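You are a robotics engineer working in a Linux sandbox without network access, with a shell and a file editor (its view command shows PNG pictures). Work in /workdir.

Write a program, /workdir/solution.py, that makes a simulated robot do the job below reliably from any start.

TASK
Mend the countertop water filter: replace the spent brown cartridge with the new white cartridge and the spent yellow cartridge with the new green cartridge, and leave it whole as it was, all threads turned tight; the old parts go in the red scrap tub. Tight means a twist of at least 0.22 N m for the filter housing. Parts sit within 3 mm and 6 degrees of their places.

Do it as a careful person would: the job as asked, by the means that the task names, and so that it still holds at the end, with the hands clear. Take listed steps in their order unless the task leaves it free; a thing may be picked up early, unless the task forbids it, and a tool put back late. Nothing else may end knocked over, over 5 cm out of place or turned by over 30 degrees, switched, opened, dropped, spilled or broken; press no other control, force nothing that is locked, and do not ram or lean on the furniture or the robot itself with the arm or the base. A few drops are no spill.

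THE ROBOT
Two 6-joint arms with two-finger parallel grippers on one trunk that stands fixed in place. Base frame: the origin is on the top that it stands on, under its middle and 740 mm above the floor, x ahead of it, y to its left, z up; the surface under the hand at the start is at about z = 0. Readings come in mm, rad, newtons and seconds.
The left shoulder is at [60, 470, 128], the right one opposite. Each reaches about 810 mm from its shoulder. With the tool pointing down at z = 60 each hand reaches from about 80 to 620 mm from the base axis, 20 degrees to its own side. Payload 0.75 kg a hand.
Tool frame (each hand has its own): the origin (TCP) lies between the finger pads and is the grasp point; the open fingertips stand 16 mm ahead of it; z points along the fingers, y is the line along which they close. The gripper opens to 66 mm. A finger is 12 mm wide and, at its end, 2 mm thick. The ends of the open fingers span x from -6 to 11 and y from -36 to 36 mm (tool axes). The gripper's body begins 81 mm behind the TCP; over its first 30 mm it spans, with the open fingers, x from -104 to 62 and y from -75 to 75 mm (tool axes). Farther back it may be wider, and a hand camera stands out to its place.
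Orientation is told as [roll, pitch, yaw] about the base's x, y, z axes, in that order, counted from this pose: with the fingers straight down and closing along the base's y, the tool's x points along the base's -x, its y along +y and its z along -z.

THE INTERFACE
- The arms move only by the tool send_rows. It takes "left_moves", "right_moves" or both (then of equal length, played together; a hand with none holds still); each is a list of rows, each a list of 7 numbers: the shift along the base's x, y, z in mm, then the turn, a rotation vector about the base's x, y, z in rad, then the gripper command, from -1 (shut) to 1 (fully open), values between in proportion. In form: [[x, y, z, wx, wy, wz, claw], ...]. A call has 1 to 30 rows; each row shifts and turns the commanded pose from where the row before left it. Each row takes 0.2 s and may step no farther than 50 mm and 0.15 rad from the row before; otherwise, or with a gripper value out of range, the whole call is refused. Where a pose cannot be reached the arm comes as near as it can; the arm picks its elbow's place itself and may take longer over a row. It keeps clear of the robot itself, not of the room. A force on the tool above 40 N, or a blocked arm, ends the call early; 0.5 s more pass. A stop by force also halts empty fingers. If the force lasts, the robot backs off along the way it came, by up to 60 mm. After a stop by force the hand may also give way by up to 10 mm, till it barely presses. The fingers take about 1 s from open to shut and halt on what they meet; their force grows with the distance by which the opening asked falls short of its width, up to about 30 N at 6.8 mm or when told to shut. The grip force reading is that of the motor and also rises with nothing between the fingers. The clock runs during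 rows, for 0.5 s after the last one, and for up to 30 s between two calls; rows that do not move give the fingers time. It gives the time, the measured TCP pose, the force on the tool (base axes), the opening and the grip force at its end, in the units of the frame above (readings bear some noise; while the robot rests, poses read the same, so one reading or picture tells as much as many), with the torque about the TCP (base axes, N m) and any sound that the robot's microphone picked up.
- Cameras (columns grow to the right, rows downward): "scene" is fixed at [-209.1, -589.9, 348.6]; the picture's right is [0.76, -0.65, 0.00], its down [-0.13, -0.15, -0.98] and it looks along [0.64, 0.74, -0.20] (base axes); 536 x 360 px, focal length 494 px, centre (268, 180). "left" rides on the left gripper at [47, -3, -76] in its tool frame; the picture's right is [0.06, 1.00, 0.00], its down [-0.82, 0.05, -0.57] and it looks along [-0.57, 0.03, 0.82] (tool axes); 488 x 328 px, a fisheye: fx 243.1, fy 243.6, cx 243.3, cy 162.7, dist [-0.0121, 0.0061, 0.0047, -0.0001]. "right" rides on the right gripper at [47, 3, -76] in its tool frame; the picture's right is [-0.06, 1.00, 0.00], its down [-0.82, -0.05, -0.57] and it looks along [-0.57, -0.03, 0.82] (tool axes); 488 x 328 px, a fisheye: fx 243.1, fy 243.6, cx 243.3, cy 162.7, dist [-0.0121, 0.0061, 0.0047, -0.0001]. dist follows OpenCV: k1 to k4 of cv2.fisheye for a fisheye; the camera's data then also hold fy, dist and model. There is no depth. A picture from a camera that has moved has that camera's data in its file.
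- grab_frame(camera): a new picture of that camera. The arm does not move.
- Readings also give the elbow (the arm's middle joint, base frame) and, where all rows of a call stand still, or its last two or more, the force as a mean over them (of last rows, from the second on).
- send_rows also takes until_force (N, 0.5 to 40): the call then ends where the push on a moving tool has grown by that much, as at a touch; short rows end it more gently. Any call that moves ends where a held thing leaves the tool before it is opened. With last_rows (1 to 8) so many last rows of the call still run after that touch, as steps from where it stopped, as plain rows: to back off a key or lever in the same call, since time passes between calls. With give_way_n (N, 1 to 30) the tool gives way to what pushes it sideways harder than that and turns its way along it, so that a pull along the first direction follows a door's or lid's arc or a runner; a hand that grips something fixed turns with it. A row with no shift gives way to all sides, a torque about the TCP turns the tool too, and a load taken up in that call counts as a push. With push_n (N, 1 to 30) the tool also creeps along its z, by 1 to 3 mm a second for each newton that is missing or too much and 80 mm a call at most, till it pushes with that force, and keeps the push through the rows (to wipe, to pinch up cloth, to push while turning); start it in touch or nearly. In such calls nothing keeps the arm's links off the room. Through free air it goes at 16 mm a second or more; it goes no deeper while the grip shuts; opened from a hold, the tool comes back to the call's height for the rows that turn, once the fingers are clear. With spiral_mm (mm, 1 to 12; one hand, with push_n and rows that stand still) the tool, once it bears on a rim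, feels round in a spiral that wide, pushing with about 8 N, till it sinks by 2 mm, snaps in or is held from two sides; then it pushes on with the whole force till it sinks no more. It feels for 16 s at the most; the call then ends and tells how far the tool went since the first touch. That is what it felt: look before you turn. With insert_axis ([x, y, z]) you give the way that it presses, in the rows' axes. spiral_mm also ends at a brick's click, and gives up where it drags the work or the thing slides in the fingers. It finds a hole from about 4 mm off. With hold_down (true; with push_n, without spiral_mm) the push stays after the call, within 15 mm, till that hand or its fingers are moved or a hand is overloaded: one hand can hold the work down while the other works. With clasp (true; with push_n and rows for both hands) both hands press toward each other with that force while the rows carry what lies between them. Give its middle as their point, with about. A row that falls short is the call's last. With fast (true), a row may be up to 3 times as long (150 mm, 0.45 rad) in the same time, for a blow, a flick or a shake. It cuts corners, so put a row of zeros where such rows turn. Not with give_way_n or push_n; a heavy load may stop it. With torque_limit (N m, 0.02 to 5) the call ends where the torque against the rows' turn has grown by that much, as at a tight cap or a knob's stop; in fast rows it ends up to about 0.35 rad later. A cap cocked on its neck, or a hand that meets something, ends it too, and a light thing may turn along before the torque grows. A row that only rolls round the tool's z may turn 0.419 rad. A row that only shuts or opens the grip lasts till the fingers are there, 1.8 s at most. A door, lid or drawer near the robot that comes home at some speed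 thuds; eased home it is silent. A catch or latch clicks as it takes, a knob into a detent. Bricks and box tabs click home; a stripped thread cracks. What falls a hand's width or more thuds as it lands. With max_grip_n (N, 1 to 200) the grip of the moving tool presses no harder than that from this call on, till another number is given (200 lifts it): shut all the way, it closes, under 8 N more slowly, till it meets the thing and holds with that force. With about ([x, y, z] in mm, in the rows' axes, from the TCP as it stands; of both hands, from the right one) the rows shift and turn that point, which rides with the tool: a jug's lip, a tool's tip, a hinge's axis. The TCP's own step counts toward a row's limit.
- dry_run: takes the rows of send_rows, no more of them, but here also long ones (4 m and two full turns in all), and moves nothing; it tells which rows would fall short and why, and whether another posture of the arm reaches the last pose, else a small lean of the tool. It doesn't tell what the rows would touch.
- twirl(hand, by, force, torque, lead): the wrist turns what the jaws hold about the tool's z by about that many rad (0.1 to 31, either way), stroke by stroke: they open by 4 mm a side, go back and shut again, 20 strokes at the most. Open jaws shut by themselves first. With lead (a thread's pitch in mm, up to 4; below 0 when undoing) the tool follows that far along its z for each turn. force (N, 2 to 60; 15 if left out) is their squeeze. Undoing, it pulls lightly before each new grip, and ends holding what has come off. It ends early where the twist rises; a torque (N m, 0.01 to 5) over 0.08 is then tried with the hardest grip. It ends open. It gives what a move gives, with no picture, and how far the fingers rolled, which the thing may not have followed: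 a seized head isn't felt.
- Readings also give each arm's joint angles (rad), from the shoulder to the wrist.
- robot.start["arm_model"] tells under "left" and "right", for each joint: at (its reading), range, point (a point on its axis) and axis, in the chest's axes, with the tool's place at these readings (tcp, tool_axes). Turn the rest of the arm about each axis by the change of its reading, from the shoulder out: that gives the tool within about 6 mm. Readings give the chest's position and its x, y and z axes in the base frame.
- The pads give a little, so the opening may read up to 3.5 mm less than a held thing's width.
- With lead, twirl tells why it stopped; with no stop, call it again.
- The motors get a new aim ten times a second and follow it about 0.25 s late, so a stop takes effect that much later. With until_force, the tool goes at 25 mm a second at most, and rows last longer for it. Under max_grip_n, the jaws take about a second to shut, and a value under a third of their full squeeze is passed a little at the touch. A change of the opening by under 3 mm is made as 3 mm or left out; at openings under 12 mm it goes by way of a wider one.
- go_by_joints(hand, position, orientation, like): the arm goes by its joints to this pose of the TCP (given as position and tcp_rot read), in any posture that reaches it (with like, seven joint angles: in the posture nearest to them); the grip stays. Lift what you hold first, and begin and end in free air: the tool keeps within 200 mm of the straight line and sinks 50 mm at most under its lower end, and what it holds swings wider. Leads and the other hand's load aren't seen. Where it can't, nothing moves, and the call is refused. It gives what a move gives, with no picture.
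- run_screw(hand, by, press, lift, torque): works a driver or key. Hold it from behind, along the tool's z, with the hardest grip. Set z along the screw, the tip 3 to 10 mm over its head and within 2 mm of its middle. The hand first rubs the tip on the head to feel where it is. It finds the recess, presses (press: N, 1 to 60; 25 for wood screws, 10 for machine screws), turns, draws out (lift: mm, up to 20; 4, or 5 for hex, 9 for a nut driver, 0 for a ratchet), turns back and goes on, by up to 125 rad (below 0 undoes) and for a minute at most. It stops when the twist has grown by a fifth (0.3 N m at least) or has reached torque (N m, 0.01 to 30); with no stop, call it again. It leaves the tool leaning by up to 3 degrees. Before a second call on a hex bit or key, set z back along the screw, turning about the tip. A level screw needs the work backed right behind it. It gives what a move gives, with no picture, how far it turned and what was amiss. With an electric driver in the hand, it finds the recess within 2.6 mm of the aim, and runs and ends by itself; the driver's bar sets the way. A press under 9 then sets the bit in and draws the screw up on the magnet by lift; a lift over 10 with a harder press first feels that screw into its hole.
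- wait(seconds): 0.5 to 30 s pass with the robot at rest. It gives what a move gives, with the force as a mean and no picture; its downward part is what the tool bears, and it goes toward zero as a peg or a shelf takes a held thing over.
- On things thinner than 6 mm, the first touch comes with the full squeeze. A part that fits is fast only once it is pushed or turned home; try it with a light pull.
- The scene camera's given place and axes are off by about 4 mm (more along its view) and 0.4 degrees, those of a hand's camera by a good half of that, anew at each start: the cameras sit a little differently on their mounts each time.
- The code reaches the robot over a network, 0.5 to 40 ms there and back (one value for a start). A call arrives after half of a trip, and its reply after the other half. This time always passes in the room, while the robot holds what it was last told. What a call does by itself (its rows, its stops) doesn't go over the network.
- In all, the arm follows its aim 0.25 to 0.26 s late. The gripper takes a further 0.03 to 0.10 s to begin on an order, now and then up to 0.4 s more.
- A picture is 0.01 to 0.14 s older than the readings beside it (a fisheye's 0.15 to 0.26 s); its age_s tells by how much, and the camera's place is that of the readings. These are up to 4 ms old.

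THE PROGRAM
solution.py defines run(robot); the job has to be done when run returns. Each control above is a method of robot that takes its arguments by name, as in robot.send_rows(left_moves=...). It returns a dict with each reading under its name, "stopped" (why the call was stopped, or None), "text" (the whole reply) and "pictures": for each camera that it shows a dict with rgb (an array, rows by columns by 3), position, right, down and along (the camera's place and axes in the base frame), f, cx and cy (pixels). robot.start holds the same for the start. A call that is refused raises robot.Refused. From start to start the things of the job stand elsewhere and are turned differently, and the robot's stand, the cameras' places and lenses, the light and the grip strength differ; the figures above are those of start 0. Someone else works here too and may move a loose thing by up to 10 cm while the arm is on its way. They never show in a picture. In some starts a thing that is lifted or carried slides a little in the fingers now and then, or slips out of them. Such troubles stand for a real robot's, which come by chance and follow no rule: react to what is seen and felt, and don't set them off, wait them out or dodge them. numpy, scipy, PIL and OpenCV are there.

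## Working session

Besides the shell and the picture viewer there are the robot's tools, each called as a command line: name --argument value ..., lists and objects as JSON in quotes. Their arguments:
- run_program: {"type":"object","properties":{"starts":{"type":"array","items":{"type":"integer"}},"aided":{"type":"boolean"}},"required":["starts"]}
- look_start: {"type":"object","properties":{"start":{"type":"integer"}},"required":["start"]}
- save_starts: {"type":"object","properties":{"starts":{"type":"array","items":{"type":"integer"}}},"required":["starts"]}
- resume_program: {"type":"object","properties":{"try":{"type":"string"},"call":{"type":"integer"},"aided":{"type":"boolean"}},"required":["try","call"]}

Start 0 reads:
time_s: 0.0
left_position: [315.6, 160.3, 264.0]
left_tcp_rot: [0.014, 0.014, -0.005]
left_force: [0.6, 0.8, -0.9]
left_ft_torque: [0.03, 0.08, 0.04]
left_finger_gap: 66.1
left_gripper_force: 0.1
left_joint angles: [0.88, 0.171, 0.0, 1.232, 0.002, 1.759, 0.874]
left_elbow: [130.0, 385.0, 414.2]
right_position: [326.6, -132.4, 238.5]
right_tcp_rot: [-0.016, 0.014, 0.007]
right_force: [0.6, -0.2, 0.2]
right_ft_torque: [-0.02, 0.01, -0.03]
right_finger_gap: 66.1
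right_gripper_force: 0.0
right_joint angles: [0.902, 0.267, 0.0, 1.18, 0.002, 1.716, 0.894]
right_elbow: [145.1, -362.9, 401.9]
chest position: [-0.1, 0.0, 127.9]
chest axes: [[1.0, -0.0002, 0.0], [0.0002, 1.0, 0.0], [0.0, 0.0, 1.0]]
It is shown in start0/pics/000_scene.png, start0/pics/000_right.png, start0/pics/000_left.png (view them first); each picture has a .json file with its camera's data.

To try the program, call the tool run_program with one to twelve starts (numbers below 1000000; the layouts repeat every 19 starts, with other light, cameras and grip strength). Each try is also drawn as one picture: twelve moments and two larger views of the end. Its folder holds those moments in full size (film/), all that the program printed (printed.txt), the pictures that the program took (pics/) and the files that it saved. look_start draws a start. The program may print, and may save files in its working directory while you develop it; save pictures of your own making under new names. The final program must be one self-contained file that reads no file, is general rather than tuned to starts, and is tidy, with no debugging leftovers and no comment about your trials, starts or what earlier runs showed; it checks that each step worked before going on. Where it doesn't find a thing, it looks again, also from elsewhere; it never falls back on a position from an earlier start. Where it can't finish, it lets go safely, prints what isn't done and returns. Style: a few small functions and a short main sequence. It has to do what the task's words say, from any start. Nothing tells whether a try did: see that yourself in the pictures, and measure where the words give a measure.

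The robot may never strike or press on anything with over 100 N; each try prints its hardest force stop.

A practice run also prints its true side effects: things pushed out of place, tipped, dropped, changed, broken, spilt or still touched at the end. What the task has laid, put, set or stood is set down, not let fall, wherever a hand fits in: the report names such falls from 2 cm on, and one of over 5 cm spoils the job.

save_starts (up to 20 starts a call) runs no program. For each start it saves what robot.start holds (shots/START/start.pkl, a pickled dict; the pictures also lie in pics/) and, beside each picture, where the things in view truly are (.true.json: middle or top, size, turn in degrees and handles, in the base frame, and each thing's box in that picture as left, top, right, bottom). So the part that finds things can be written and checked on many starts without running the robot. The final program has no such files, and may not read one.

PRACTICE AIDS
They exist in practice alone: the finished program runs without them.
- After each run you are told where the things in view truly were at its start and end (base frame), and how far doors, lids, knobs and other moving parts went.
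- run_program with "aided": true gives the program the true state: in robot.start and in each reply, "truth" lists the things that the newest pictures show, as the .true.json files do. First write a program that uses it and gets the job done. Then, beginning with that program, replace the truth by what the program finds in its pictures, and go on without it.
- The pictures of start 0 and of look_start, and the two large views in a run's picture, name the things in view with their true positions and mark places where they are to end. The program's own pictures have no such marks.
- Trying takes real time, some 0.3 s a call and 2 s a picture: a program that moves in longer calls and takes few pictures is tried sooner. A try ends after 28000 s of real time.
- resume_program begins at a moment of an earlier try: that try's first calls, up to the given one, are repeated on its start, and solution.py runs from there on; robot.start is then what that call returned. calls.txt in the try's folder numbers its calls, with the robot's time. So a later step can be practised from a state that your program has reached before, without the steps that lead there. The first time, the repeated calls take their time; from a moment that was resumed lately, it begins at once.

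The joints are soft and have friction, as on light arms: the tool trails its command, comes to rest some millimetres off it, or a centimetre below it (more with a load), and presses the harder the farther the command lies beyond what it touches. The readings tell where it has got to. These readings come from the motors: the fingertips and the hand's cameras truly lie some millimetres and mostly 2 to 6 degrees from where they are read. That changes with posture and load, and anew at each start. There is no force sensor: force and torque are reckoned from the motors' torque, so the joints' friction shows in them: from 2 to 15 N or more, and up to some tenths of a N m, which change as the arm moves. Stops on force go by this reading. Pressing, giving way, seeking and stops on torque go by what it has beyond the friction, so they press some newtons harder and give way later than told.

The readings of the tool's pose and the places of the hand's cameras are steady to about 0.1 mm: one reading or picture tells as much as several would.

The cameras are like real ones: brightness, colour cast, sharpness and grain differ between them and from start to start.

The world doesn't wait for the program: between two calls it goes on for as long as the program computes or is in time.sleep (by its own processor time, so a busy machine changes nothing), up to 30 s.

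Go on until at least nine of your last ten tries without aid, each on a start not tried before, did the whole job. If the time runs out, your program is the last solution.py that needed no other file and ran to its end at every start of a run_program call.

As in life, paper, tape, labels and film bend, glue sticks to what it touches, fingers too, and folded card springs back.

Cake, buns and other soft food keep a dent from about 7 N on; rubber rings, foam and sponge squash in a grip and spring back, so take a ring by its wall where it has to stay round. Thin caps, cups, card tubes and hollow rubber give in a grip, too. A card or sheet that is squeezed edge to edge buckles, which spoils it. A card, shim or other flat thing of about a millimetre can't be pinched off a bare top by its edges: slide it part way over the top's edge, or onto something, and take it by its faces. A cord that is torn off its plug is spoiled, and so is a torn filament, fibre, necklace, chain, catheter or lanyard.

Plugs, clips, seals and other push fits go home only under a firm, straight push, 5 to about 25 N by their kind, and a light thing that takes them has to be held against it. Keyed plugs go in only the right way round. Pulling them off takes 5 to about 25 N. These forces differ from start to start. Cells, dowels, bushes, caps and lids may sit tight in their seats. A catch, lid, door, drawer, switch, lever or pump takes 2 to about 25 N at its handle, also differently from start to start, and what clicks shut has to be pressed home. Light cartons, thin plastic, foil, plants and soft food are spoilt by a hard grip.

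```bash
cd /workdir; ls -laR . | head -50; cat start0/pics/*.json; nproc; free -g; python3 -V; pip list 2>/dev/null
```

```text
.:
total 16
drwxr-xr-x  4 agent agent 4096 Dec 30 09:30 .
drwxr-xr-x 22 root  root  4096 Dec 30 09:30 ..
drwxr-xr-x  2 agent agent 4096 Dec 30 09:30 pics
drwxr-xr-x  3 agent agent 4096 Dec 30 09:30 start0

./pics:
total 8
drwxr-xr-x 2 agent agent 4096 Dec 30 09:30 .
drwxr-xr-x 4 agent agent 4096 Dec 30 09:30 ..

./start0:
total 12
drwxr-xr-x 3 agent agent 4096 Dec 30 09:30 .
drwxr-xr-x 4 agent agent 4096 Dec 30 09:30 ..
drwxr-xr-x 2 agent agent 4096 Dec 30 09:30 pics

./start0/pics:
total 776
drwxr-xr-x 2 agent agent   4096 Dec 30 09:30 .
drwxr-xr-x 3 agent agent   4096 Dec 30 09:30 ..
-rw-r--r-- 1 agent agent    272 Jan  1  1970 000_left.json
-rw-r--r-- 1 agent agent 220926 Jan  1  1970 000_left.png
-rw-r--r-- 1 agent agent    274 Jan  1  1970 000_right.json
-rw-r--r-- 1 agent agent 231768 Jan  1  1970 000_right.png
-rw-r--r-- 1 agent agent    196 Jan  1  1970 000_scene.json
-rw-r--r-- 1 agent agent 315730 Jan  1  1970 000_scene.png
{"position": [270.7, 156.3, 340.0], "right": [-0.0553, 0.9983, 0.0146], "down": [0.8251, 0.0375, 0.5637], "along": [0.5622, 0.0432, -0.8259], "f": 243.1, "cx": 243.3, "cy": 162.7, "fy": 243.6, "dist": [-0.0121, 0.0061, 0.0047, -0.0001], "model": "fisheye", "age_s": 0.223}{"position": [279.9, -127.6, 314.7], "right": [0.0516, 0.9985, -0.0176], "down": [0.8251, -0.0327, 0.564], "along": [0.5626, -0.0436, -0.8255], "f": 243.1, "cx": 243.3, "cy": 162.7, "fy": 243.6, "dist": [-0.0121, 0.0061, 0.0047, -0.0001], "model": "fisheye", "age_s": 0.211}{"position": [-209.1, -589.9, 348.6], "right": [0.7579, -0.6524, 0.0], "down": [-0.1314, -0.1526, -0.9795], "along": [0.639, 0.7423, -0.2014], "f": 494.5, "cx": 268.0, "cy": 180.0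, "age_s": 0.042}2
               total        used        free      shared  buff/cache   available
Mem:               3           0           3           0           0           3
Swap:              0           0           0
Python 3.13.15
```

View /workdir/start0/pics/000_scene.png

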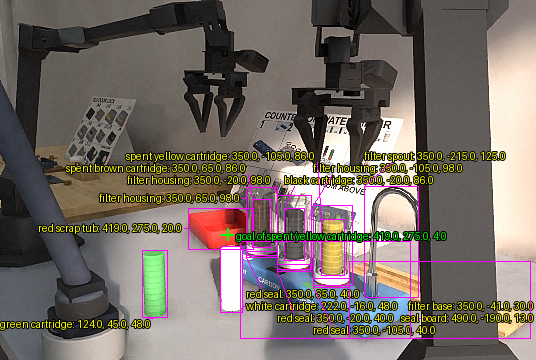

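View /workdir/start0/pics/000_right.png

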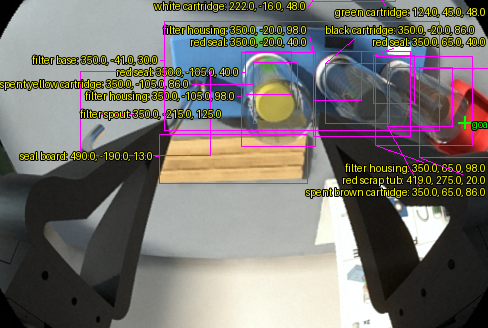

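View /workdir/start0/pics/000_left.png

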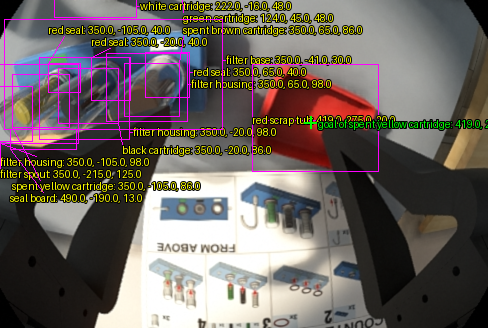

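save_starts --starts '[0,1,2,3,4,5,6,7,8,9,10,11,12,13,14,15,16,17,18]'

```text
shots/0: start.pkl, pics/000_scene.true.json, pics/000_right.true.json, pics/000_left.true.json
shots/1: start.pkl, pics/000_scene.true.json, pics/000_right.true.json, pics/000_left.true.json
shots/2: start.pkl, pics/000_scene.true.json, pics/000_right.true.json, pics/000_left.true.json
shots/3: start.pkl, pics/000_scene.true.json, pics/000_right.true.json, pics/000_left.true.json
shots/4: start.pkl, pics/000_scene.true.json, pics/000_right.true.json, pics/000_left.true.json
shots/5: start.pkl, pics/000_scene.true.json, pics/000_right.true.json, pics/000_left.true.json
shots/6: start.pkl, pics/000_scene.true.json, pics/000_right.true.json, pics/000_left.true.json
shots/7: start.pkl, pics/000_scene.true.json, pics/000_right.true.json, pics/000_left.true.json
shots/8: start.pkl, pics/000_scene.true.json, pics/000_right.true.json, pics/000_left.true.json
shots/9: start.pkl, pics/000_scene.true.json, pics/000_right.true.json, pics/000_left.true.json
shots/10: start.pkl, pics/000_scene.true.json, pics/000_right.true.json, pics/000_left.true.json
shots/11: start.pkl, pics/000_scene.true.json, pics/000_right.true.json, pics/000_left.true.json
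shots/12: start.pkl, pics/000_scene.true.json, pics/000_right.true.json, pics/000_left.true.json
shots/13: start.pkl, pics/000_scene.true.json, pics/000_right.true.json, pics/000_left.true.json
shots/14: start.pkl, pics/000_scene.true.json, pics/000_right.true.json, pics/000_left.true.json
shots/15: start.pkl, pics/000_scene.true.json, pics/000_right.true.json, pics/000_left.true.json
shots/16: start.pkl, pics/000_scene.true.json, pics/000_right.true.json, pics/000_left.true.json
shots/17: start.pkl, pics/000_scene.true.json, pics/000_right.true.json, pics/000_left.true.json
shots/18: start.pkl, pics/000_scene.true.json, pics/000_right.true.json, pics/000_left.true.json
```

```bash
cd /workdir; ls -R shots | head -40; ls pics | head; python3 -c "
import numpy, scipy, cv2, PIL
print(numpy.__version__, scipy.__version__, cv2.__version__, PIL.__version__)
"; python3 -c "import matplotlib" ; python3 -c "import sklearn"; python3 -c "import torch"; which gcc g++ cc
```

```text
shots:
0
1
10
11
12
13
14
15
16
17
18
2
3
4
5
6
7
8
9

shots/0:
pics
start.pkl

shots/0/pics:
000_left.json
000_left.png
000_left.true.json
000_right.json
000_right.png
000_right.true.json
000_scene.json
000_scene.png
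000_scene.true.json

shots/1:
pics
start.pkl

2.3.5 1.16.1 4.12.0 12.3.0Traceback (most recent call last):
  File "<string>", line 1, in <module>
    import matplotlib
ModuleNotFoundError: No module named 'matplotlib'
Traceback (most recent call last):
  File "<string>", line 1, in <module>
    import sklearn
ModuleNotFoundError: No module named 'sklearn'
Traceback (most recent call last):
  File "<string>", line 1, in <module>
    import torch
ModuleNotFoundError: No module named 'torch'
which: no gcc in (/usr/local/sbin:/usr/local/bin:/usr/sbin:/usr/bin:/sbin:/bin)
which: no g++ in (/usr/local/sbin:/usr/local/bin:/usr/sbin:/usr/bin:/sbin:/bin)
which: no cc in (/usr/local/sbin:/usr/local/bin:/usr/sbin:/usr/bin:/sbin:/bin)
```

```bash
cd /workdir; cat shots/0/pics/000_scene.true.json; echo; python3 -c "
import pickle
s=pickle.load(open('shots/0/start.pkl','rb'))
for k,v in s.items():
    if k=='pictures':
        for c,p in v.items(): print(c,{a:(b if a!='rgb' else b.shape) for a,b in p.items()})
    else: print(k,repr(v))
"
```

```text
{"time_s": 0.0, "things": [{"name": "red seal", "centre": [350.0, 65.0, 40.0], "size": [56.0, 56.0, 4.0], "yaw": -90.0, "tilt": 0, "foot_top_z": [38.0, 42.0], "box": [246, 251, 277, 257]}, {"name": "white cartridge", "centre": [222.0, -16.0, 48.0], "size": [33.0, 33.0, 95.0], "yaw": -75.0, "tilt": 0, "foot_top_z": [0.0, 95.0], "box": [220, 246, 242, 312]}, {"name": "red seal", "centre": [350.0, -20.0, 40.0], "size": [56.0, 56.0, 4.0], "yaw": -90.0, "tilt": 0, "foot_top_z": [38.0, 42.0], "box": [277, 264, 310, 271]}, {"name": "black cartridge", "centre": [350.0, -20.0, 86.0], "size": [33.0, 33.0, 95.0], "yaw": -90.0, "tilt": 0, "foot_top_z": [38.0, 133.0], "box": [284, 208, 304, 260]}, {"name": "red seal", "centre": [350.0, -105.0, 40.0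], "size": [56.0, 56.0, 4.0], "yaw": -90.0, "tilt": 0, "foot_top_z": [38.0, 42.0], "box": [313, 278, 349, 287]}, {"name": "green cartridge", "centre": [124.0, 45.0, 48.0], "size": [33.0, 33.0, 95.0], "yaw": 168.0, "tilt": 0, "foot_top_z": [0.0, 95.0], "box": [142, 250, 167, 317]}, {"name": "filter housing", "centre": [350.0, 65.0, 98.0], "size": [54.0, 54.0, 112.0], "yaw": -90.0, "tilt": 0, "foot_top_z": [42.0, 154.0], "box": [246, 187, 277, 255]}, {"name": "filter housing", "centre": [350.0, -20.0, 98.0], "size": [54.0, 54.0, 112.0], "yaw": -90.0, "tilt": 0, "foot_top_z": [42.0, 154.0], "box": [277, 195, 311, 269]}, {"name": "filter housing", "centre": [350.0, -105.0, 98.0], "size": [54.0, 54.0, 112.0], "yaw": -90.0, "tilt": 0, "foot_top_z": [42.0, 154.0], "box": [313, 205, 352, 285]}, {"name": "filter spout", "centre": [350.0, -215.0, 125.0], "size": [85.0, 20.0, 166.0], "yaw": -90.0, "tilt": 0, "foot_top_z": [42.0, 208.0], "box": [364, 186, 418, 297]}, {"name": "spent brown cartridge", "centre": [350.0, 65.0, 86.0], "size": [33.0, 33.0, 95.0], "yaw": -90.0, "tilt": 0, "foot_top_z": [38.0, 133.0], "box": [252, 199, 271, 247]}, {"name": "spent yellow cartridge", "centre": [350.0, -105.0, 86.0], "size": [33.0, 33.0, 95.0], "yaw": -90.0, "tilt": 0, "foot_top_z": [38.0, 133.0], "box": [321, 219, 344, 275]}, {"name": "red scrap tub", "top": [419.0, 275.0, 4.0], "size": [152.0, 117.0], "yaw": -106.0}, {"name": "filter base", "centre": [350.0, -41.0, 30.0], "size": [348.0, 110.0, 60.0], "yaw": -90.0, "tilt": 0, "foot_top_z": [0.0, 60.0], "box": [240, 241, 410, 338]}, {"name": "seal board", "centre": [490.0, -190.0, 13.0], "size": [290.0, 80.0, 26.0], "yaw": -90.0, "tilt": 0, "foot_top_z": [0.0, 26.0], "box": [349, 261, 530, 338]}, {"name": "red scrap tub", "centre": [419.0, 275.0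, 20.0], "size": [160.0, 125.0, 40.0], "yaw": -106.0, "tilt": 0, "foot_top_z": [0.0, 40.0], "box": [188, 208, 253, 249]}]}
stopped None
text 'time_s: 0.0\nleft_position: [315.6, 160.3, 264.0]\nleft_tcp_rot: [0.014, 0.014, -0.005]\nleft_force: [0.6, 0.8, -0.9]\nleft_ft_torque: [0.03, 0.08, 0.04]\nleft_finger_gap: 66.1\nleft_gripper_force: 0.1\nleft_joint angles: [0.88, 0.171, 0.0, 1.232, 0.002, 1.759, 0.874]\nleft_elbow: [130.0, 385.0, 414.2]\nright_position: [326.6, -132.4, 238.5]\nright_tcp_rot: [-0.016, 0.014, 0.007]\nright_force: [0.6, -0.2, 0.2]\nright_ft_torque: [-0.02, 0.01, -0.03]\nright_finger_gap: 66.1\nright_gripper_force: 0.0\nright_joint angles: [0.902, 0.267, 0.0, 1.18, 0.002, 1.716, 0.894]\nright_elbow: [145.1, -362.9, 401.9]\nchest position: [-0.1, 0.0, 127.9]\nchest axes: [[1.0, -0.0002, 0.0], [0.0002, 1.0, 0.0], [0.0, 0.0, 1.0]]'
time_s 0.0
left_position [315.6, 160.3, 264.0]
left_tcp_rot [0.014, 0.014, -0.005]
left_force [0.6, 0.8, -0.9]
left_ft_torque [0.03, 0.08, 0.04]
left_finger_gap 66.1
left_gripper_force 0.1
left_joint angles [0.88, 0.171, 0.0, 1.232, 0.002, 1.759, 0.874]
left_elbow [130.0, 385.0, 414.2]
right_position [326.6, -132.4, 238.5]
right_tcp_rot [-0.016, 0.014, 0.007]
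right_force [0.6, -0.2, 0.2]
right_ft_torque [-0.02, 0.01, -0.03]
right_finger_gap 66.1
right_gripper_force 0.0
right_joint angles [0.902, 0.267, 0.0, 1.18, 0.002, 1.716, 0.894]
right_elbow [145.1, -362.9, 401.9]
chest position [-0.1, 0.0, 127.9]
chest axes [[1.0, -0.0002, 0.0], [0.0002, 1.0, 0.0], [0.0, 0.0, 1.0]]
scene {'position': array([-209.1, -589.9,  348.6]), 'right': array([ 0.7579, -0.6524,  0.    ]), 'down': array([-0.1314, -0.1526, -0.9795]), 'along': array([ 0.639 ,  0.7423, -0.2014]), 'f': 494.5, 'cx': 268.0, 'cy': 180.0, 'age_s': 0.042, 'rgb': (360, 536, 3)}
right {'position': array([ 279.9, -127.6,  314.7]), 'right': array([ 0.0516,  0.9985, -0.0176]), 'down': array([ 0.8251, -0.0327,  0.564 ]), 'along': array([ 0.5626, -0.0436, -0.8255]), 'f': 243.1, 'cx': 243.3, 'cy': 162.7, 'fy': 243.6, 'dist': array([-0.0121,  0.0061,  0.0047, -0.0001]), 'model': 'fisheye', 'age_s': 0.211, 'rgb': (328, 488, 3)}
left {'position': array([270.7, 156.3, 340. ]), 'right': array([-0.0553,  0.9983,  0.0146]), 'down': array([0.8251, 0.0375, 0.5637]), 'along': array([ 0.5622,  0.0432, -0.8259]), 'f': 243.1, 'cx': 243.3, 'cy': 162.7, 'fy': 243.6, 'dist': array([-0.0121,  0.0061,  0.0047, -0.0001]), 'model': 'fisheye', 'age_s': 0.223, 'rgb': (328, 488, 3)}
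arm_model {'left': {'at': [0.88, 0.17104, 0.00017, 1.23185, 0.00227, 1.75929, 0.87424], 'range': [[-3.05433, 3.05433], [-1.81514, 1.22173], [0.0, 0.0], [0.03491, 3.10669], [-3.05433, 3.05433], [-1.8326, 2.19911], [-3.05433, 3.05433]], 'point': [[60.0, 470.0, -48.0], [60.0, 470.0, 0.0], [60.0, 470.0, 0.0], [129.9, 385.4, 285.5], [255.6, 233.4, 318.9], [318.4, 157.4, 335.6], [316.8, 159.0, 230.9]], 'axis': [[0.0, 0.0, -1.0], [0.7707, 0.6372, 0.0], [0.0, 0.0, 0.0], [0.7707, 0.6372, 0.0], [-0.6282, 0.7599, -0.1671], [0.771, 0.6369, -0.0022], [0.0148, -0.0145, 0.9998]], 'slides': [False, False, False, False, False, False, False], 'tcp': [315.5, 160.3, 135.9], 'tool_axes': [[-0.9999, 0.0052, 0.0141], [0.0054, 0.9999, 0.0144], [-0.014, 0.0145, -0.9998]]}, 'right': {'at': [0.90181, 0.26773, 0.0, 1.18072, 0.00175, 1.71496, 0.89413], 'range': [[-3.05433, 3.05433], [-1.81514, 1.22173], [0.0, 0.0], [0.03491, 3.10669], [-3.05433, 3.05433], [-1.8326, 2.19911], [-3.05433, 3.05433]], 'point': [[60.0, -470.0, -48.0], [60.0, -470.0, 0.0], [60.0, -470.0, 0.0], [144.8, -362.7, 273.6], [267.9, -207.0, 298.0], [329.5, -129.1, 310.2], [327.9, -130.8, 205.5]], 'axis': [[0.0, 0.0, 1.0], [-0.7845, 0.6201, 0.0], [0.0, 0.0, 0.0], [-0.7845, 0.6201, 0.0], [0.6155, 0.7786, 0.1222], [-0.7846, 0.62, 0.0017], [-0.0148, -0.0159, -0.9998]], 'slides': [False, False, False, False, False, False, False], 'tcp': [326.6, -132.3, 110.5], 'tool_axes': [[-0.9999, -0.007, 0.0141], [-0.0072, 0.9999, -0.0158], [-0.014, -0.0159, -0.9998]]}}
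```

```bash
cd /workdir; mkdir -p v; python3 -c "
import cv2,numpy as np
for n,rng in enumerate([range(0,6),range(6,12),range(12,18)]):
    ims=[cv2.imread(f'shots/{i}/pics/000_scene.png') for i in rng]
    rows=[np.hstack(ims[:3]),np.hstack(ims[3:])]
    cv2.imwrite(f'v/scenes{n}.png',np.vstack(rows))
im=cv2.imread('shots/0/pics/000_scene.png')
cv2.imwrite('v/s0.png',cv2.resize(im,None,fx=3,fy=3,interpolation=cv2.INTER_CUBIC))
"
```

```text
(no output)
```

View /workdir/v/s0.png

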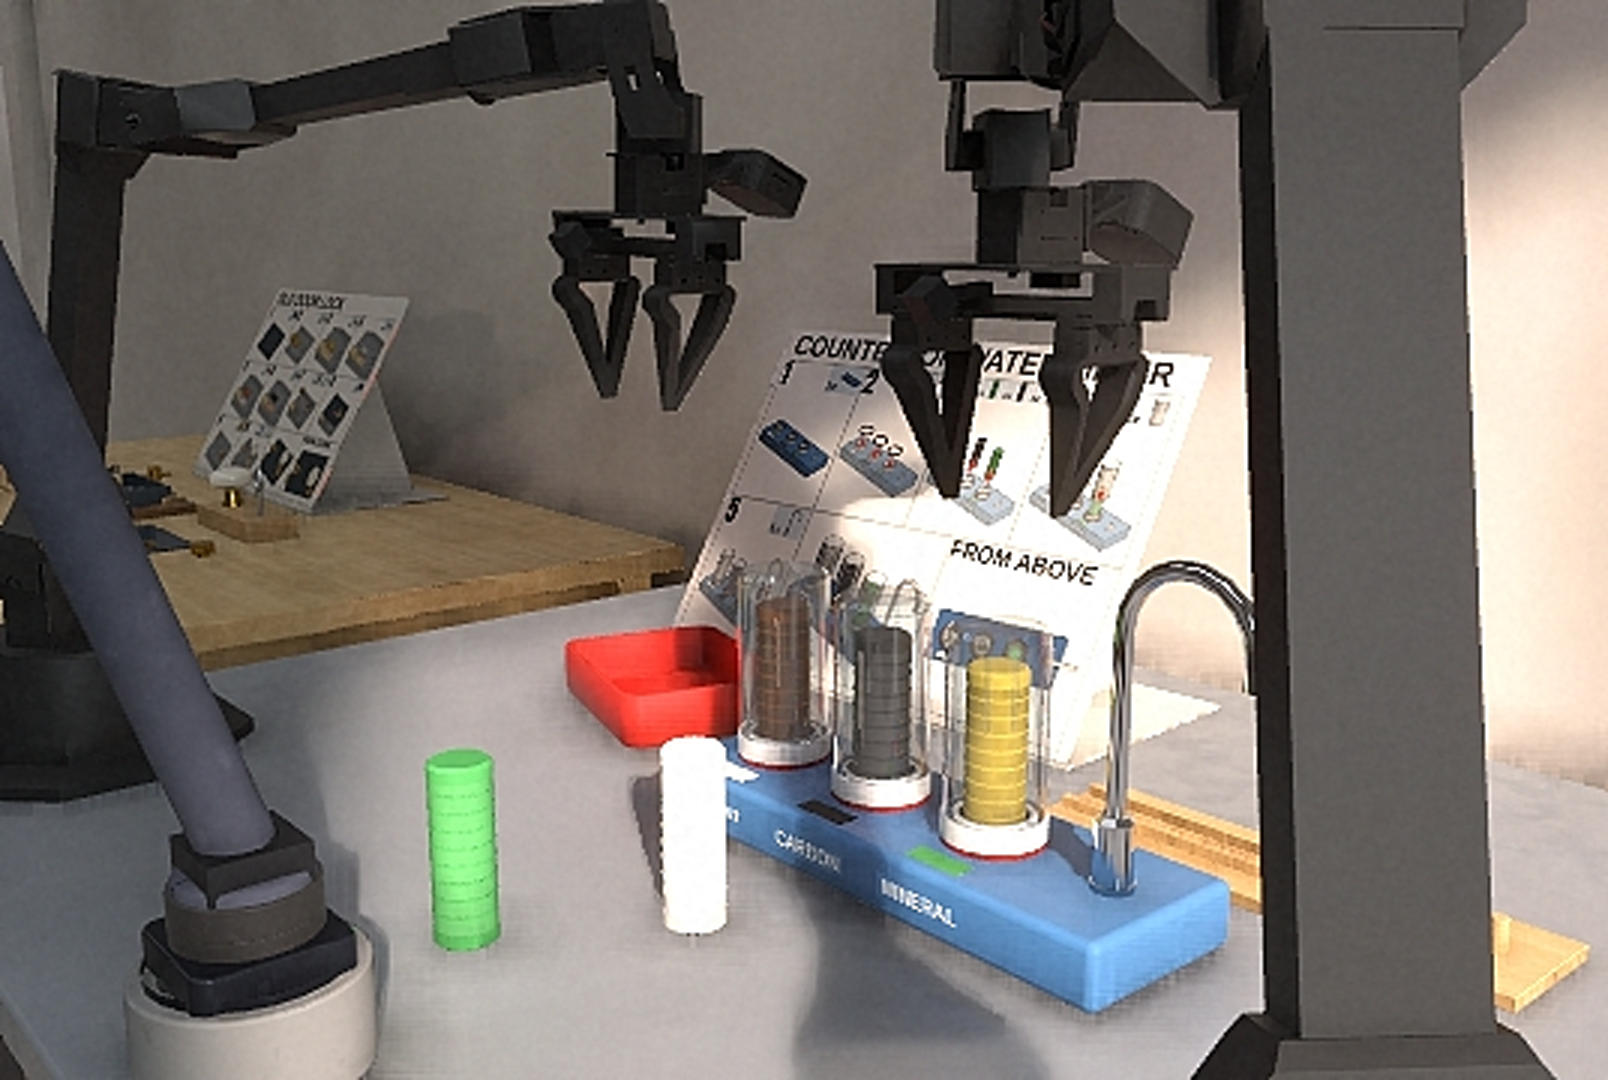

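View /workdir/v/scenes0.png

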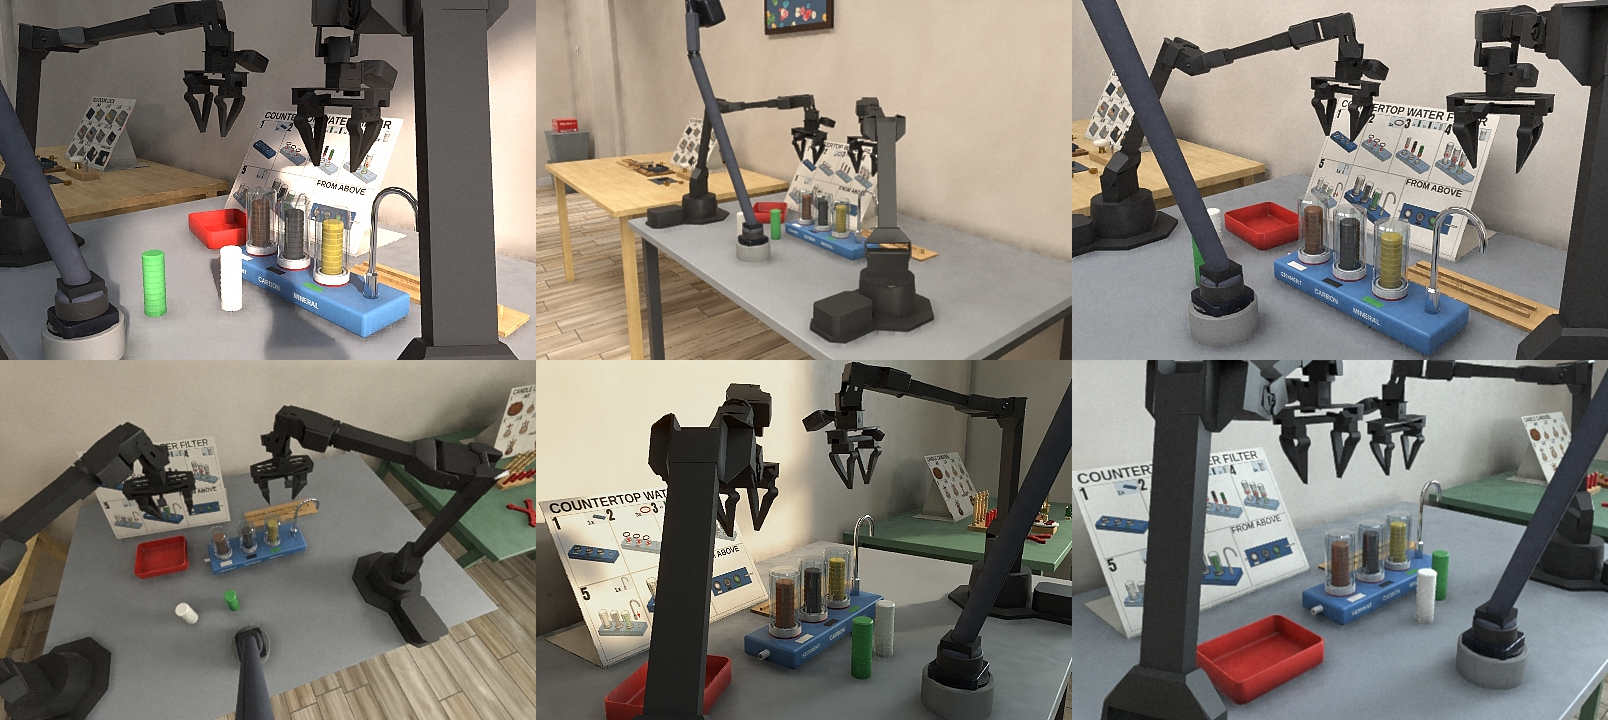

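View /workdir/v/scenes1.png

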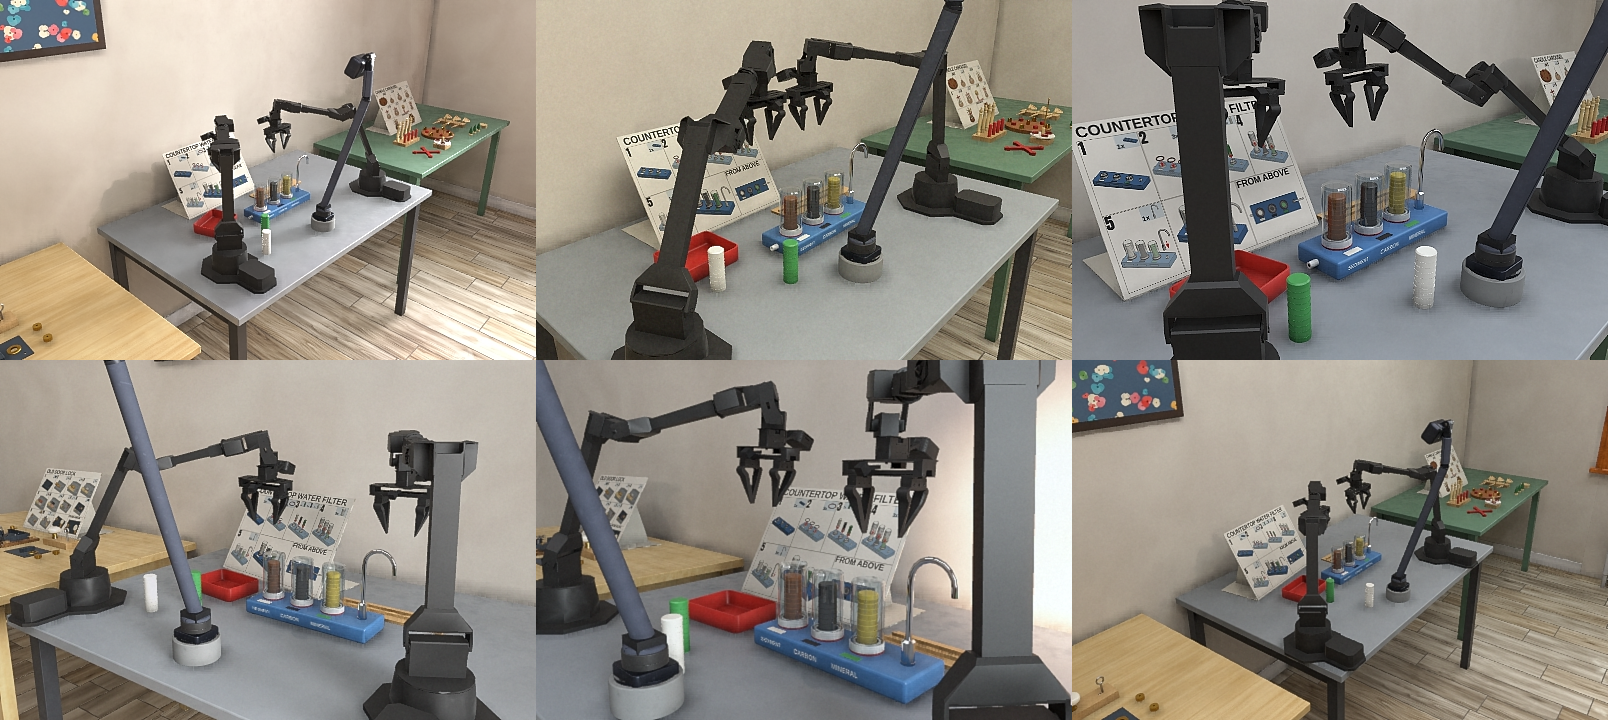

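```bash
cd /workdir; python3 -c "
import json,pickle
for i in range(19):
    T={}
    for c in ['scene','left','right']:
        for t in json.load(open(f'shots/{i}/pics/000_{c}.true.json'))['things']:
            if 'centre' in t: T[(t['name'],tuple(t['centre']))]=t
    s=pickle.load(open(f'shots/{i}/start.pkl','rb'))
    print('--',i,s['left_position'],s['right_position'],s['pictures']['scene']['position'],s['pictures']['scene']['along'],s['chest position'])
    print('  '+'; '.join(f\"{k[0].replace(' cartridge','')} {[int(x) for x in k[1]]} {int(t['yaw'])}\"+(f\" tilt{t['tilt']}\" if t['tilt'] else '') for k,t in sorted(T.items()) if k[0] not in('red seal','filter housing')))
"
```

```text
-- 0 [315.6, 160.3, 264.0] [326.6, -132.4, 238.5] [-209.1 -589.9  348.6] [ 0.639   0.7423 -0.2014] [-0.1, 0.0, 127.9]
  black [350, -20, 86] -90; filter base [350, -41, 30] -90; filter spout [350, -215, 125] -90; green [124, 45, 48] 168; red scrap tub [419, 275, 20] -106; seal board [490, -190, 13] -90; spent brown [350, 65, 86] -90; spent yellow [350, -105, 86] -90; white [222, -16, 48] -75
-- 1 [320.1, 149.1, 238.6] [330.7, -120.2, 238.0] [ -722.  -1171.2   528.4] [ 0.5936  0.7758 -0.2138] [0.0, 0.2, 128.0]
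  black [250, -20, 86] -90; filter base [250, -41, 30] -90; filter spout [250, -215, 125] -90; green [142, 89, 48] -110; leaflet [484, 185, 133] -88; seal board [390, -190, 13] -90; spent brown [250, 65, 86] -90; spent yellow [250, -105, 86] -90; white [41, 129, 48] 160
-- 2 [343.6, 81.3, 237.4] [339.4, -243.5, 239.5] [-349.7 -566.3  428.8] [ 0.6888  0.6624 -0.2945] [0.1, -0.0, 128.2]
  black [200, -70, 86] -90; filter spout [200, -265, 125] -90; green [53, 140, 48] 65; leaflet [510, 76, 133] -88; red scrap tub [267, 238, 20] -96; seal board [340, -240, 13] -90; spent brown [200, 15, 86] -90; spent yellow [200, -155, 86] -90; white [126, 221, 48] -26
-- 3 [336.4, 106.9, 237.6] [304.8, -178.3, 238.8] [-91.5 -20.9 655.2] [ 0.5337 -0.1636 -0.8297] [0.0, 0.1, 128.1]
  black [300, -70, 86] -90; filter base [300, -91, 30] -90; filter spout [300, -265, 125] -90; green [128, 22, 48] 106; red scrap tub [359, 218, 20] -93; seal board [440, -240, 13] -90; spent brown [300, 15, 86] -90; spent yellow [300, -155, 86] -90; white [130, 148, 48] -105
-- 4 [345.5, 70.0, 237.3] [288.0, -206.1, 288.9] [-188.2  656.5  395.1] [ 0.5645 -0.793  -0.2292] [-0.0, 0.1, 128.1]
  black [300, -70, 86] -90; filter base [300, -91, 30] -90; filter spout [300, -265, 125] -90; green [153, 7, 48] 91; leaflet [599, 26, 133] -91; red scrap tub [335, 236, 20] -68; spent brown [300, 15, 86] -90; spent yellow [300, -155, 86] -90; white [158, -83, 48] -156
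-- 5 [274.0, 93.8, 278.9] [355.1, -219.3, 239.0] [-271.1  595.6  412.8] [ 0.6657 -0.6758 -0.3164] [-0.3, -0.1, 128.0]
  black [300, -70, 86] -90; filter base [300, -91, 30] -90; filter spout [300, -265, 125] -90; green [197, -158, 48] -63; red scrap tub [252, 234, 20] -91; seal board [440, -240, 13] -90; spent brown [300, 15, 86] -90; spent yellow [300, -155, 86] -90; white [161, -61, 48] -161
-- 6 [350.3, 228.6, 239.2] [339.0, -94.3, 237.7] [-1067.   1478.9   999.8] [ 0.6246 -0.6673 -0.4057] [0.2, -0.0, 128.1]
  black [250, 30, 86] -90; filter base [250, 9, 30] -90; filter spout [250, -165, 125] -90; green [122, 221, 48] 103; red scrap tub [318, 311, 20] -72; seal board [390, -140, 13] -90; spent brown [250, 115, 86] -90; spent yellow [250, -55, 86] -90; white [32, 309, 48] 117
-- 7 [285.8, 39.1, 274.6] [302.1, -182.6, 264.9] [-544.8  818.8  593.5] [ 0.6185 -0.703  -0.3512] [0.1, 0.0, 127.9]
  black [200, -70, 86] -90; filter base [200, -91, 30] -90; filter spout [200, -265, 125] -90; green [94, 132, 48] 170; leaflet [504, 39, 133] -90; seal board [340, -240, 13] -90; spent brown [200, 15, 86] -90; spent yellow [200, -155, 86] -90; white [189, 258, 48] 174
-- 8 [343.4, 239.2, 239.8] [349.4, -42.8, 237.1] [-333.9  685.1  448.7] [ 0.6724 -0.6623 -0.3305] [-0.1, 0.3, 128.0]
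  black [250, 30, 86] -90; filter base [250, 9, 30] -90; filter spout [250, -165, 125] -90; green [130, 305, 48] -124; leaflet [489, 240, 133] -90; seal board [390, -140, 13] -90; spent brown [250, 115, 86] -90; spent yellow [250, -55, 86] -90; white [56, 112, 48] -65
-- 9 [342.8, 81.1, 237.7] [396.4, -277.9, 238.8] [-682.8 -679.2  476.3] [ 0.7909  0.5667 -0.2309] [0.0, -0.1, 128.1]
  black [300, -70, 86] -90; filter spout [300, -265, 125] -90; green [207, 203, 48] 79; leaflet [569, 149, 133] -101; red scrap tub [343, 214, 20] -97; seal board [440, -240, 13] -90; spent brown [300, 15, 86] -90; spent yellow [300, -155, 86] -90; white [117, 273, 48] -3
-- 10 [330.9, 123.9, 264.3] [307.7, -172.5, 239.0] [-308.1 -617.8  343.2] [ 0.7033  0.691  -0.1669] [-0.1, -0.1, 127.9]
  black [300, -70, 86] -90; filter base [300, -91, 30] -90; filter spout [300, -265, 125] -90; green [136, 136, 48] -40; leaflet [549, 154, 133] -90; red scrap tub [307, 211, 20] -85; spent brown [300, 15, 86] -90; spent yellow [300, -155, 86] -90; white [79, 61, 48] 50
-- 11 [336.9, 106.0, 238.1] [312.7, -164.8, 276.9] [-871.3 1567.7  987.5] [ 0.5521 -0.74   -0.3841] [0.1, -0.0, 127.9]
  black [300, -70, 86] -90; filter base [300, -91, 30] -90; filter spout [300, -265, 125] -90; green [202, 193, 48] 34; leaflet [562, 175, 133] -81; red scrap tub [328, 207, 20] -84; spent brown [300, 15, 86] -90; spent yellow [300, -155, 86] -90; white [55, 131, 48] 120
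-- 12 [348.3, 54.5, 237.0] [287.5, -206.3, 297.1] [-367.3 -553.6  444.2] [ 0.6983  0.6448 -0.3109] [0.0, -0.0, 128.1]
  black [200, -70, 86] -90; filter base [200, -91, 30] -90; filter spout [200, -265, 125] -90; green [78, 43, 48] 63; leaflet [495, 2, 133] -90; seal board [340, -240, 13] -90; spent brown [200, 15, 86] -90; spent yellow [200, -155, 86] -90; white [67, 223, 48] -97
-- 13 [347.2, 63.5, 237.0] [304.7, -178.9, 267.7] [-449.1  868.8  594.2] [ 0.5586 -0.7472 -0.3601] [0.0, -0.0, 128.0]
  black [200, -70, 86] -90; filter spout [200, -265, 125] -90; green [97, 135, 48] -121; leaflet [517, 63, 133] -90; red scrap tub [280, 198, 20] -101; seal board [340, -240, 13] -90; spent brown [200, 15, 86] -90; spent yellow [200, -155, 86] -90; white [47, -85, 48] -126
-- 14 [344.9, 76.6, 237.5] [339.1, -244.1, 239.6] [-236.7  637.5  405.3] [ 0.6177 -0.7428 -0.2582] [0.0, -0.0, 128.0]
  black [300, -70, 86] -90; filter base [300, -91, 30] -90; filter spout [300, -264, 125] -90; green [142, -101, 48] 103; red scrap tub [370, 204, 20] -108; seal board [440, -240, 13] -90; spent brown [300, 15, 86] -90; spent yellow [300, -155, 86] -90; white [143, 331, 48] 129
-- 15 [347.9, 58.2, 236.3] [366.0, -254.7, 238.7] [-336.6 -558.7  417.2] [ 0.7417  0.6159 -0.2655] [-0.1, 0.1, 128.0]
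  black [300, -70, 86] -90; filter base [300, -91, 30] -90; filter spout [300, -265, 125] -90; green [192, -100, 48] -179; red scrap tub [305, 191, 20] 12; seal board [440, -240, 13] -90; spent brown [300, 15, 86] -90; spent yellow [300, -155, 86] -90; white [199, 36, 48] 21
-- 16 [324.3, 140.9, 238.3] [326.1, -133.0, 237.8] [-316.3 -562.8  394.7] [ 0.6193  0.7443 -0.2498] [-0.0, 0.0, 128.0]
  black [200, -20, 86] -90; filter base [200, -41, 30] -90; filter spout [200, -215, 125] -90; green [305, 65, 48] 40; leaflet [498, 83, 133] -92; seal board [340, -190, 13] -90; spent brown [200, 65, 86] -90; spent yellow [200, -105, 86] -90; white [-20, 189, 48] 129
-- 17 [281.5, 66.2, 283.5] [366.8, -290.5, 273.5] [-515.4 -922.9  418.9] [ 0.6152  0.763  -0.1982] [-0.1, -0.1, 127.9]
  black [200, -70, 86] -90; filter base [200, -91, 30] -90; filter spout [200, -265, 125] -90; green [91, -153, 48] 8; leaflet [428, 137, 133] -89; seal board [340, -240, 13] -90; spent brown [200, 15, 86] -90; spent yellow [200, -155, 86] -90; white [25, 281, 48] 89
-- 18 [331.6, 122.1, 238.2] [303.7, -181.4, 301.3] [-242.5  941.9  638.8] [ 0.4422 -0.7815 -0.4402] [-0.0, 0.2, 128.0]
  black [300, -70, 86] -90; filter base [300, -91, 30] -90; filter spout [300, -265, 125] -90; green [168, -66, 48] 134; leaflet [608, 43, 133] -89; red scrap tub [390, 223, 20] -103; spent brown [300, 15, 86] -90; spent yellow [300, -155, 86] -90; white [129, 77, 48] -25
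```

```bash
cd /workdir; python3 -c "
import cv2,numpy as np
ims=[]
for i in [0,1,3,4]:
    ims.append(np.hstack([cv2.imread(f'shots/{i}/pics/000_{c}.png') for c in ['right','left']]))
cv2.imwrite('v/h.png',np.vstack([np.hstack(ims[:2]),np.hstack(ims[2:])]))
im=cv2.imread('shots/2/pics/000_scene.png')[160:350,140:430]
im2=cv2.imread('shots/8/pics/000_scene.png')[120:310,190:480]
cv2.imwrite('v/s0.png',cv2.resize(np.hstack([im,im2]),None,fx=3,fy=3,interpolation=cv2.INTER_CUBIC))
"
```

```text
(no output)
```

View /workdir/v/h.png

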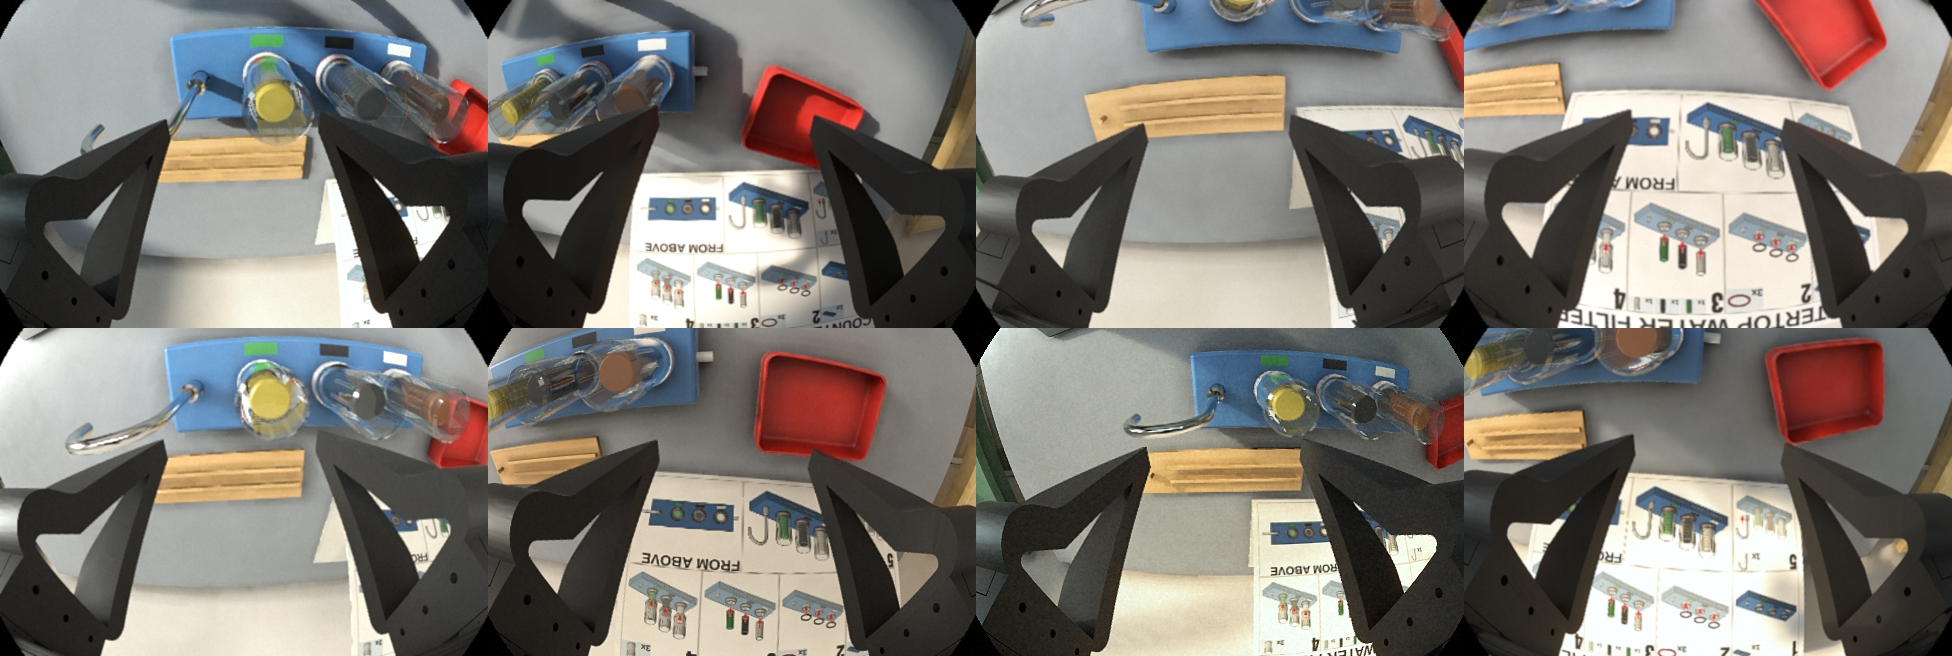

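View /workdir/v/s0.png

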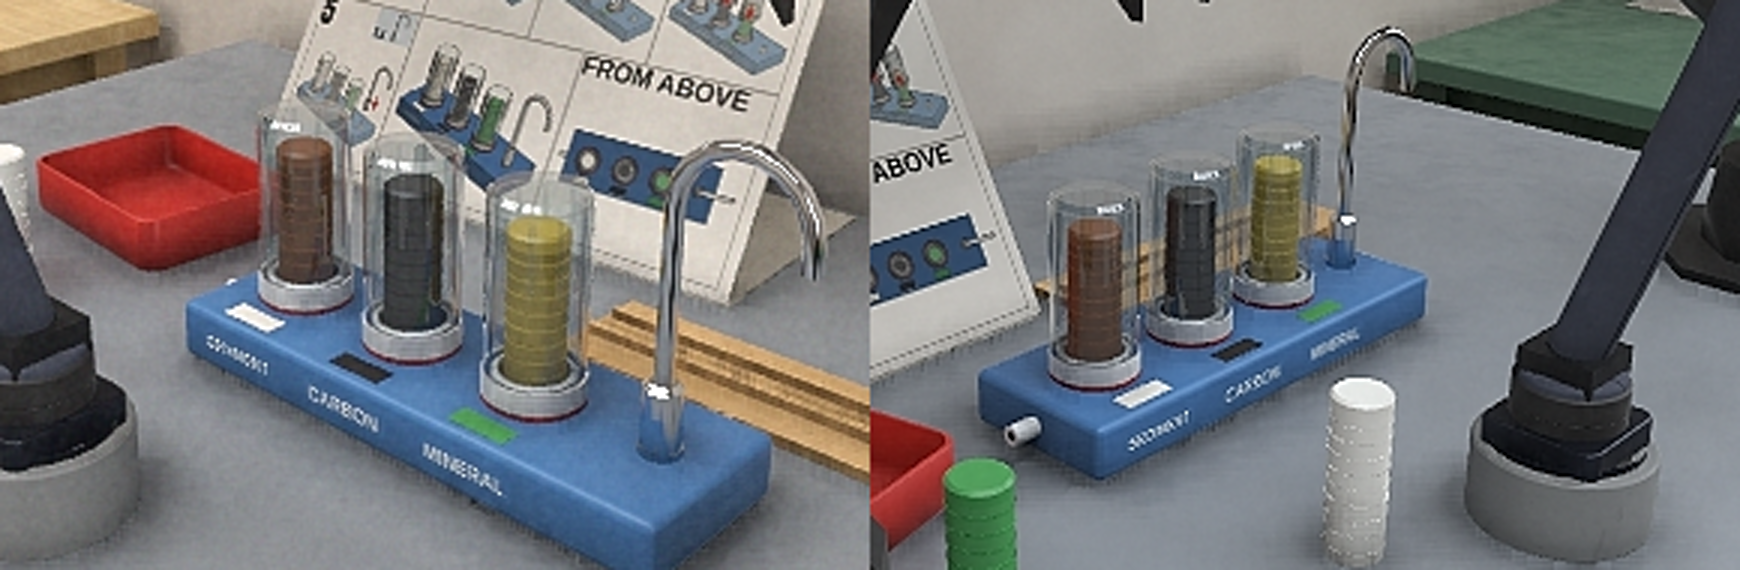

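```bash
cd /workdir; cat > solution.py <<'EOF'
import numpy as np, pickle
from scipy.spatial.transform import Rotation as Rot
LOG=[]
def run(robot):
    S={'r':robot.start}
    def rec(tag,r):
        LOG.append((tag,r)); 
        if 'left_position' in r: S['r']=r
        print('##',tag,list(r.get('pictures',{}).keys()),r.get('stopped'))
        print('   ',' | '.join(l for l in r['text'].split('\n') if not l.startswith(('right_','chest','left_elbow'))))
        return r
    def tr(r,names=('filter housing','spent brown cartridge','filter base')):
        for t in r.get('truth',[]):
            if t['name'] in names and t['centre'][1]>0: print('      ',t['name'],t['centre'],t['yaw'],t['tilt'])
    def mv(d,w=(0,0,0),g=1,n=None,**k):
        d=np.array(d,float);w=np.array(w,float)
        n=n or int(max(1,np.ceil(np.linalg.norm(d)/25),np.ceil(np.linalg.norm(w)/0.1)))
        return rec(f'mv {d.round(1)} {w.round(2)} {g}',robot.send_rows(left_moves=[[*(d/n),*(w/n),g]]*n,**k))
    print(robot.start.keys()); print(robot.start['truth'])
    print([a for a in dir(robot) if not a.startswith('_')])
    p=np.array(robot.start['left_position'])
    mv([0,0,0])
    mv([0,0,0])
    rec('grab',robot.grab_frame(camera='left'))
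    r=mv(np.array([350,65,220])-p)
    print(r.keys())
    rec('grab',robot.grab_frame(camera='left'))
    mv([0,0,0])
    mv([0,0,-30])
    rec('grab',robot.grab_frame(camera='left'))
    mv([2,0,0]);mv([2,0,0]);mv([2,0,0]);mv([-2,0,0]);mv([-2,0,0]);mv([-2,0,0])
    mv([0,2,0]);mv([0,2,0]);mv([0,2,0]);mv([0,-2,0]);mv([0,-2,0]);mv([0,-2,0])
    mv([0,0,2]);mv([0,0,2]);mv([0,0,2]);mv([0,0,2]);mv([0,0,2]);mv([0,0,-10])
    rec('grab',robot.grab_frame(camera='left'))
    for i in range(2):
        mv([0,0,0],[0,0,0.8])
        rec('grab',robot.grab_frame(camera='left'))
    mv([0,0,0],[0,0,-2.4])
    rec('grab',robot.grab_frame(camera='left'))
    mv([0,0,0],[0,0,-0.8])
    rec('grab',robot.grab_frame(camera='left'))
    mv([0,0,0],[0,0,1.6])
    rec('grab',robot.grab_frame(camera='left'))
    r=robot.dry_run(left_moves=[[0,-200,100,0,0,0,1]]); print(r)
    pickle.dump(LOG,open('log.pkl','wb'))
EOF
```

```text
(no output)
```

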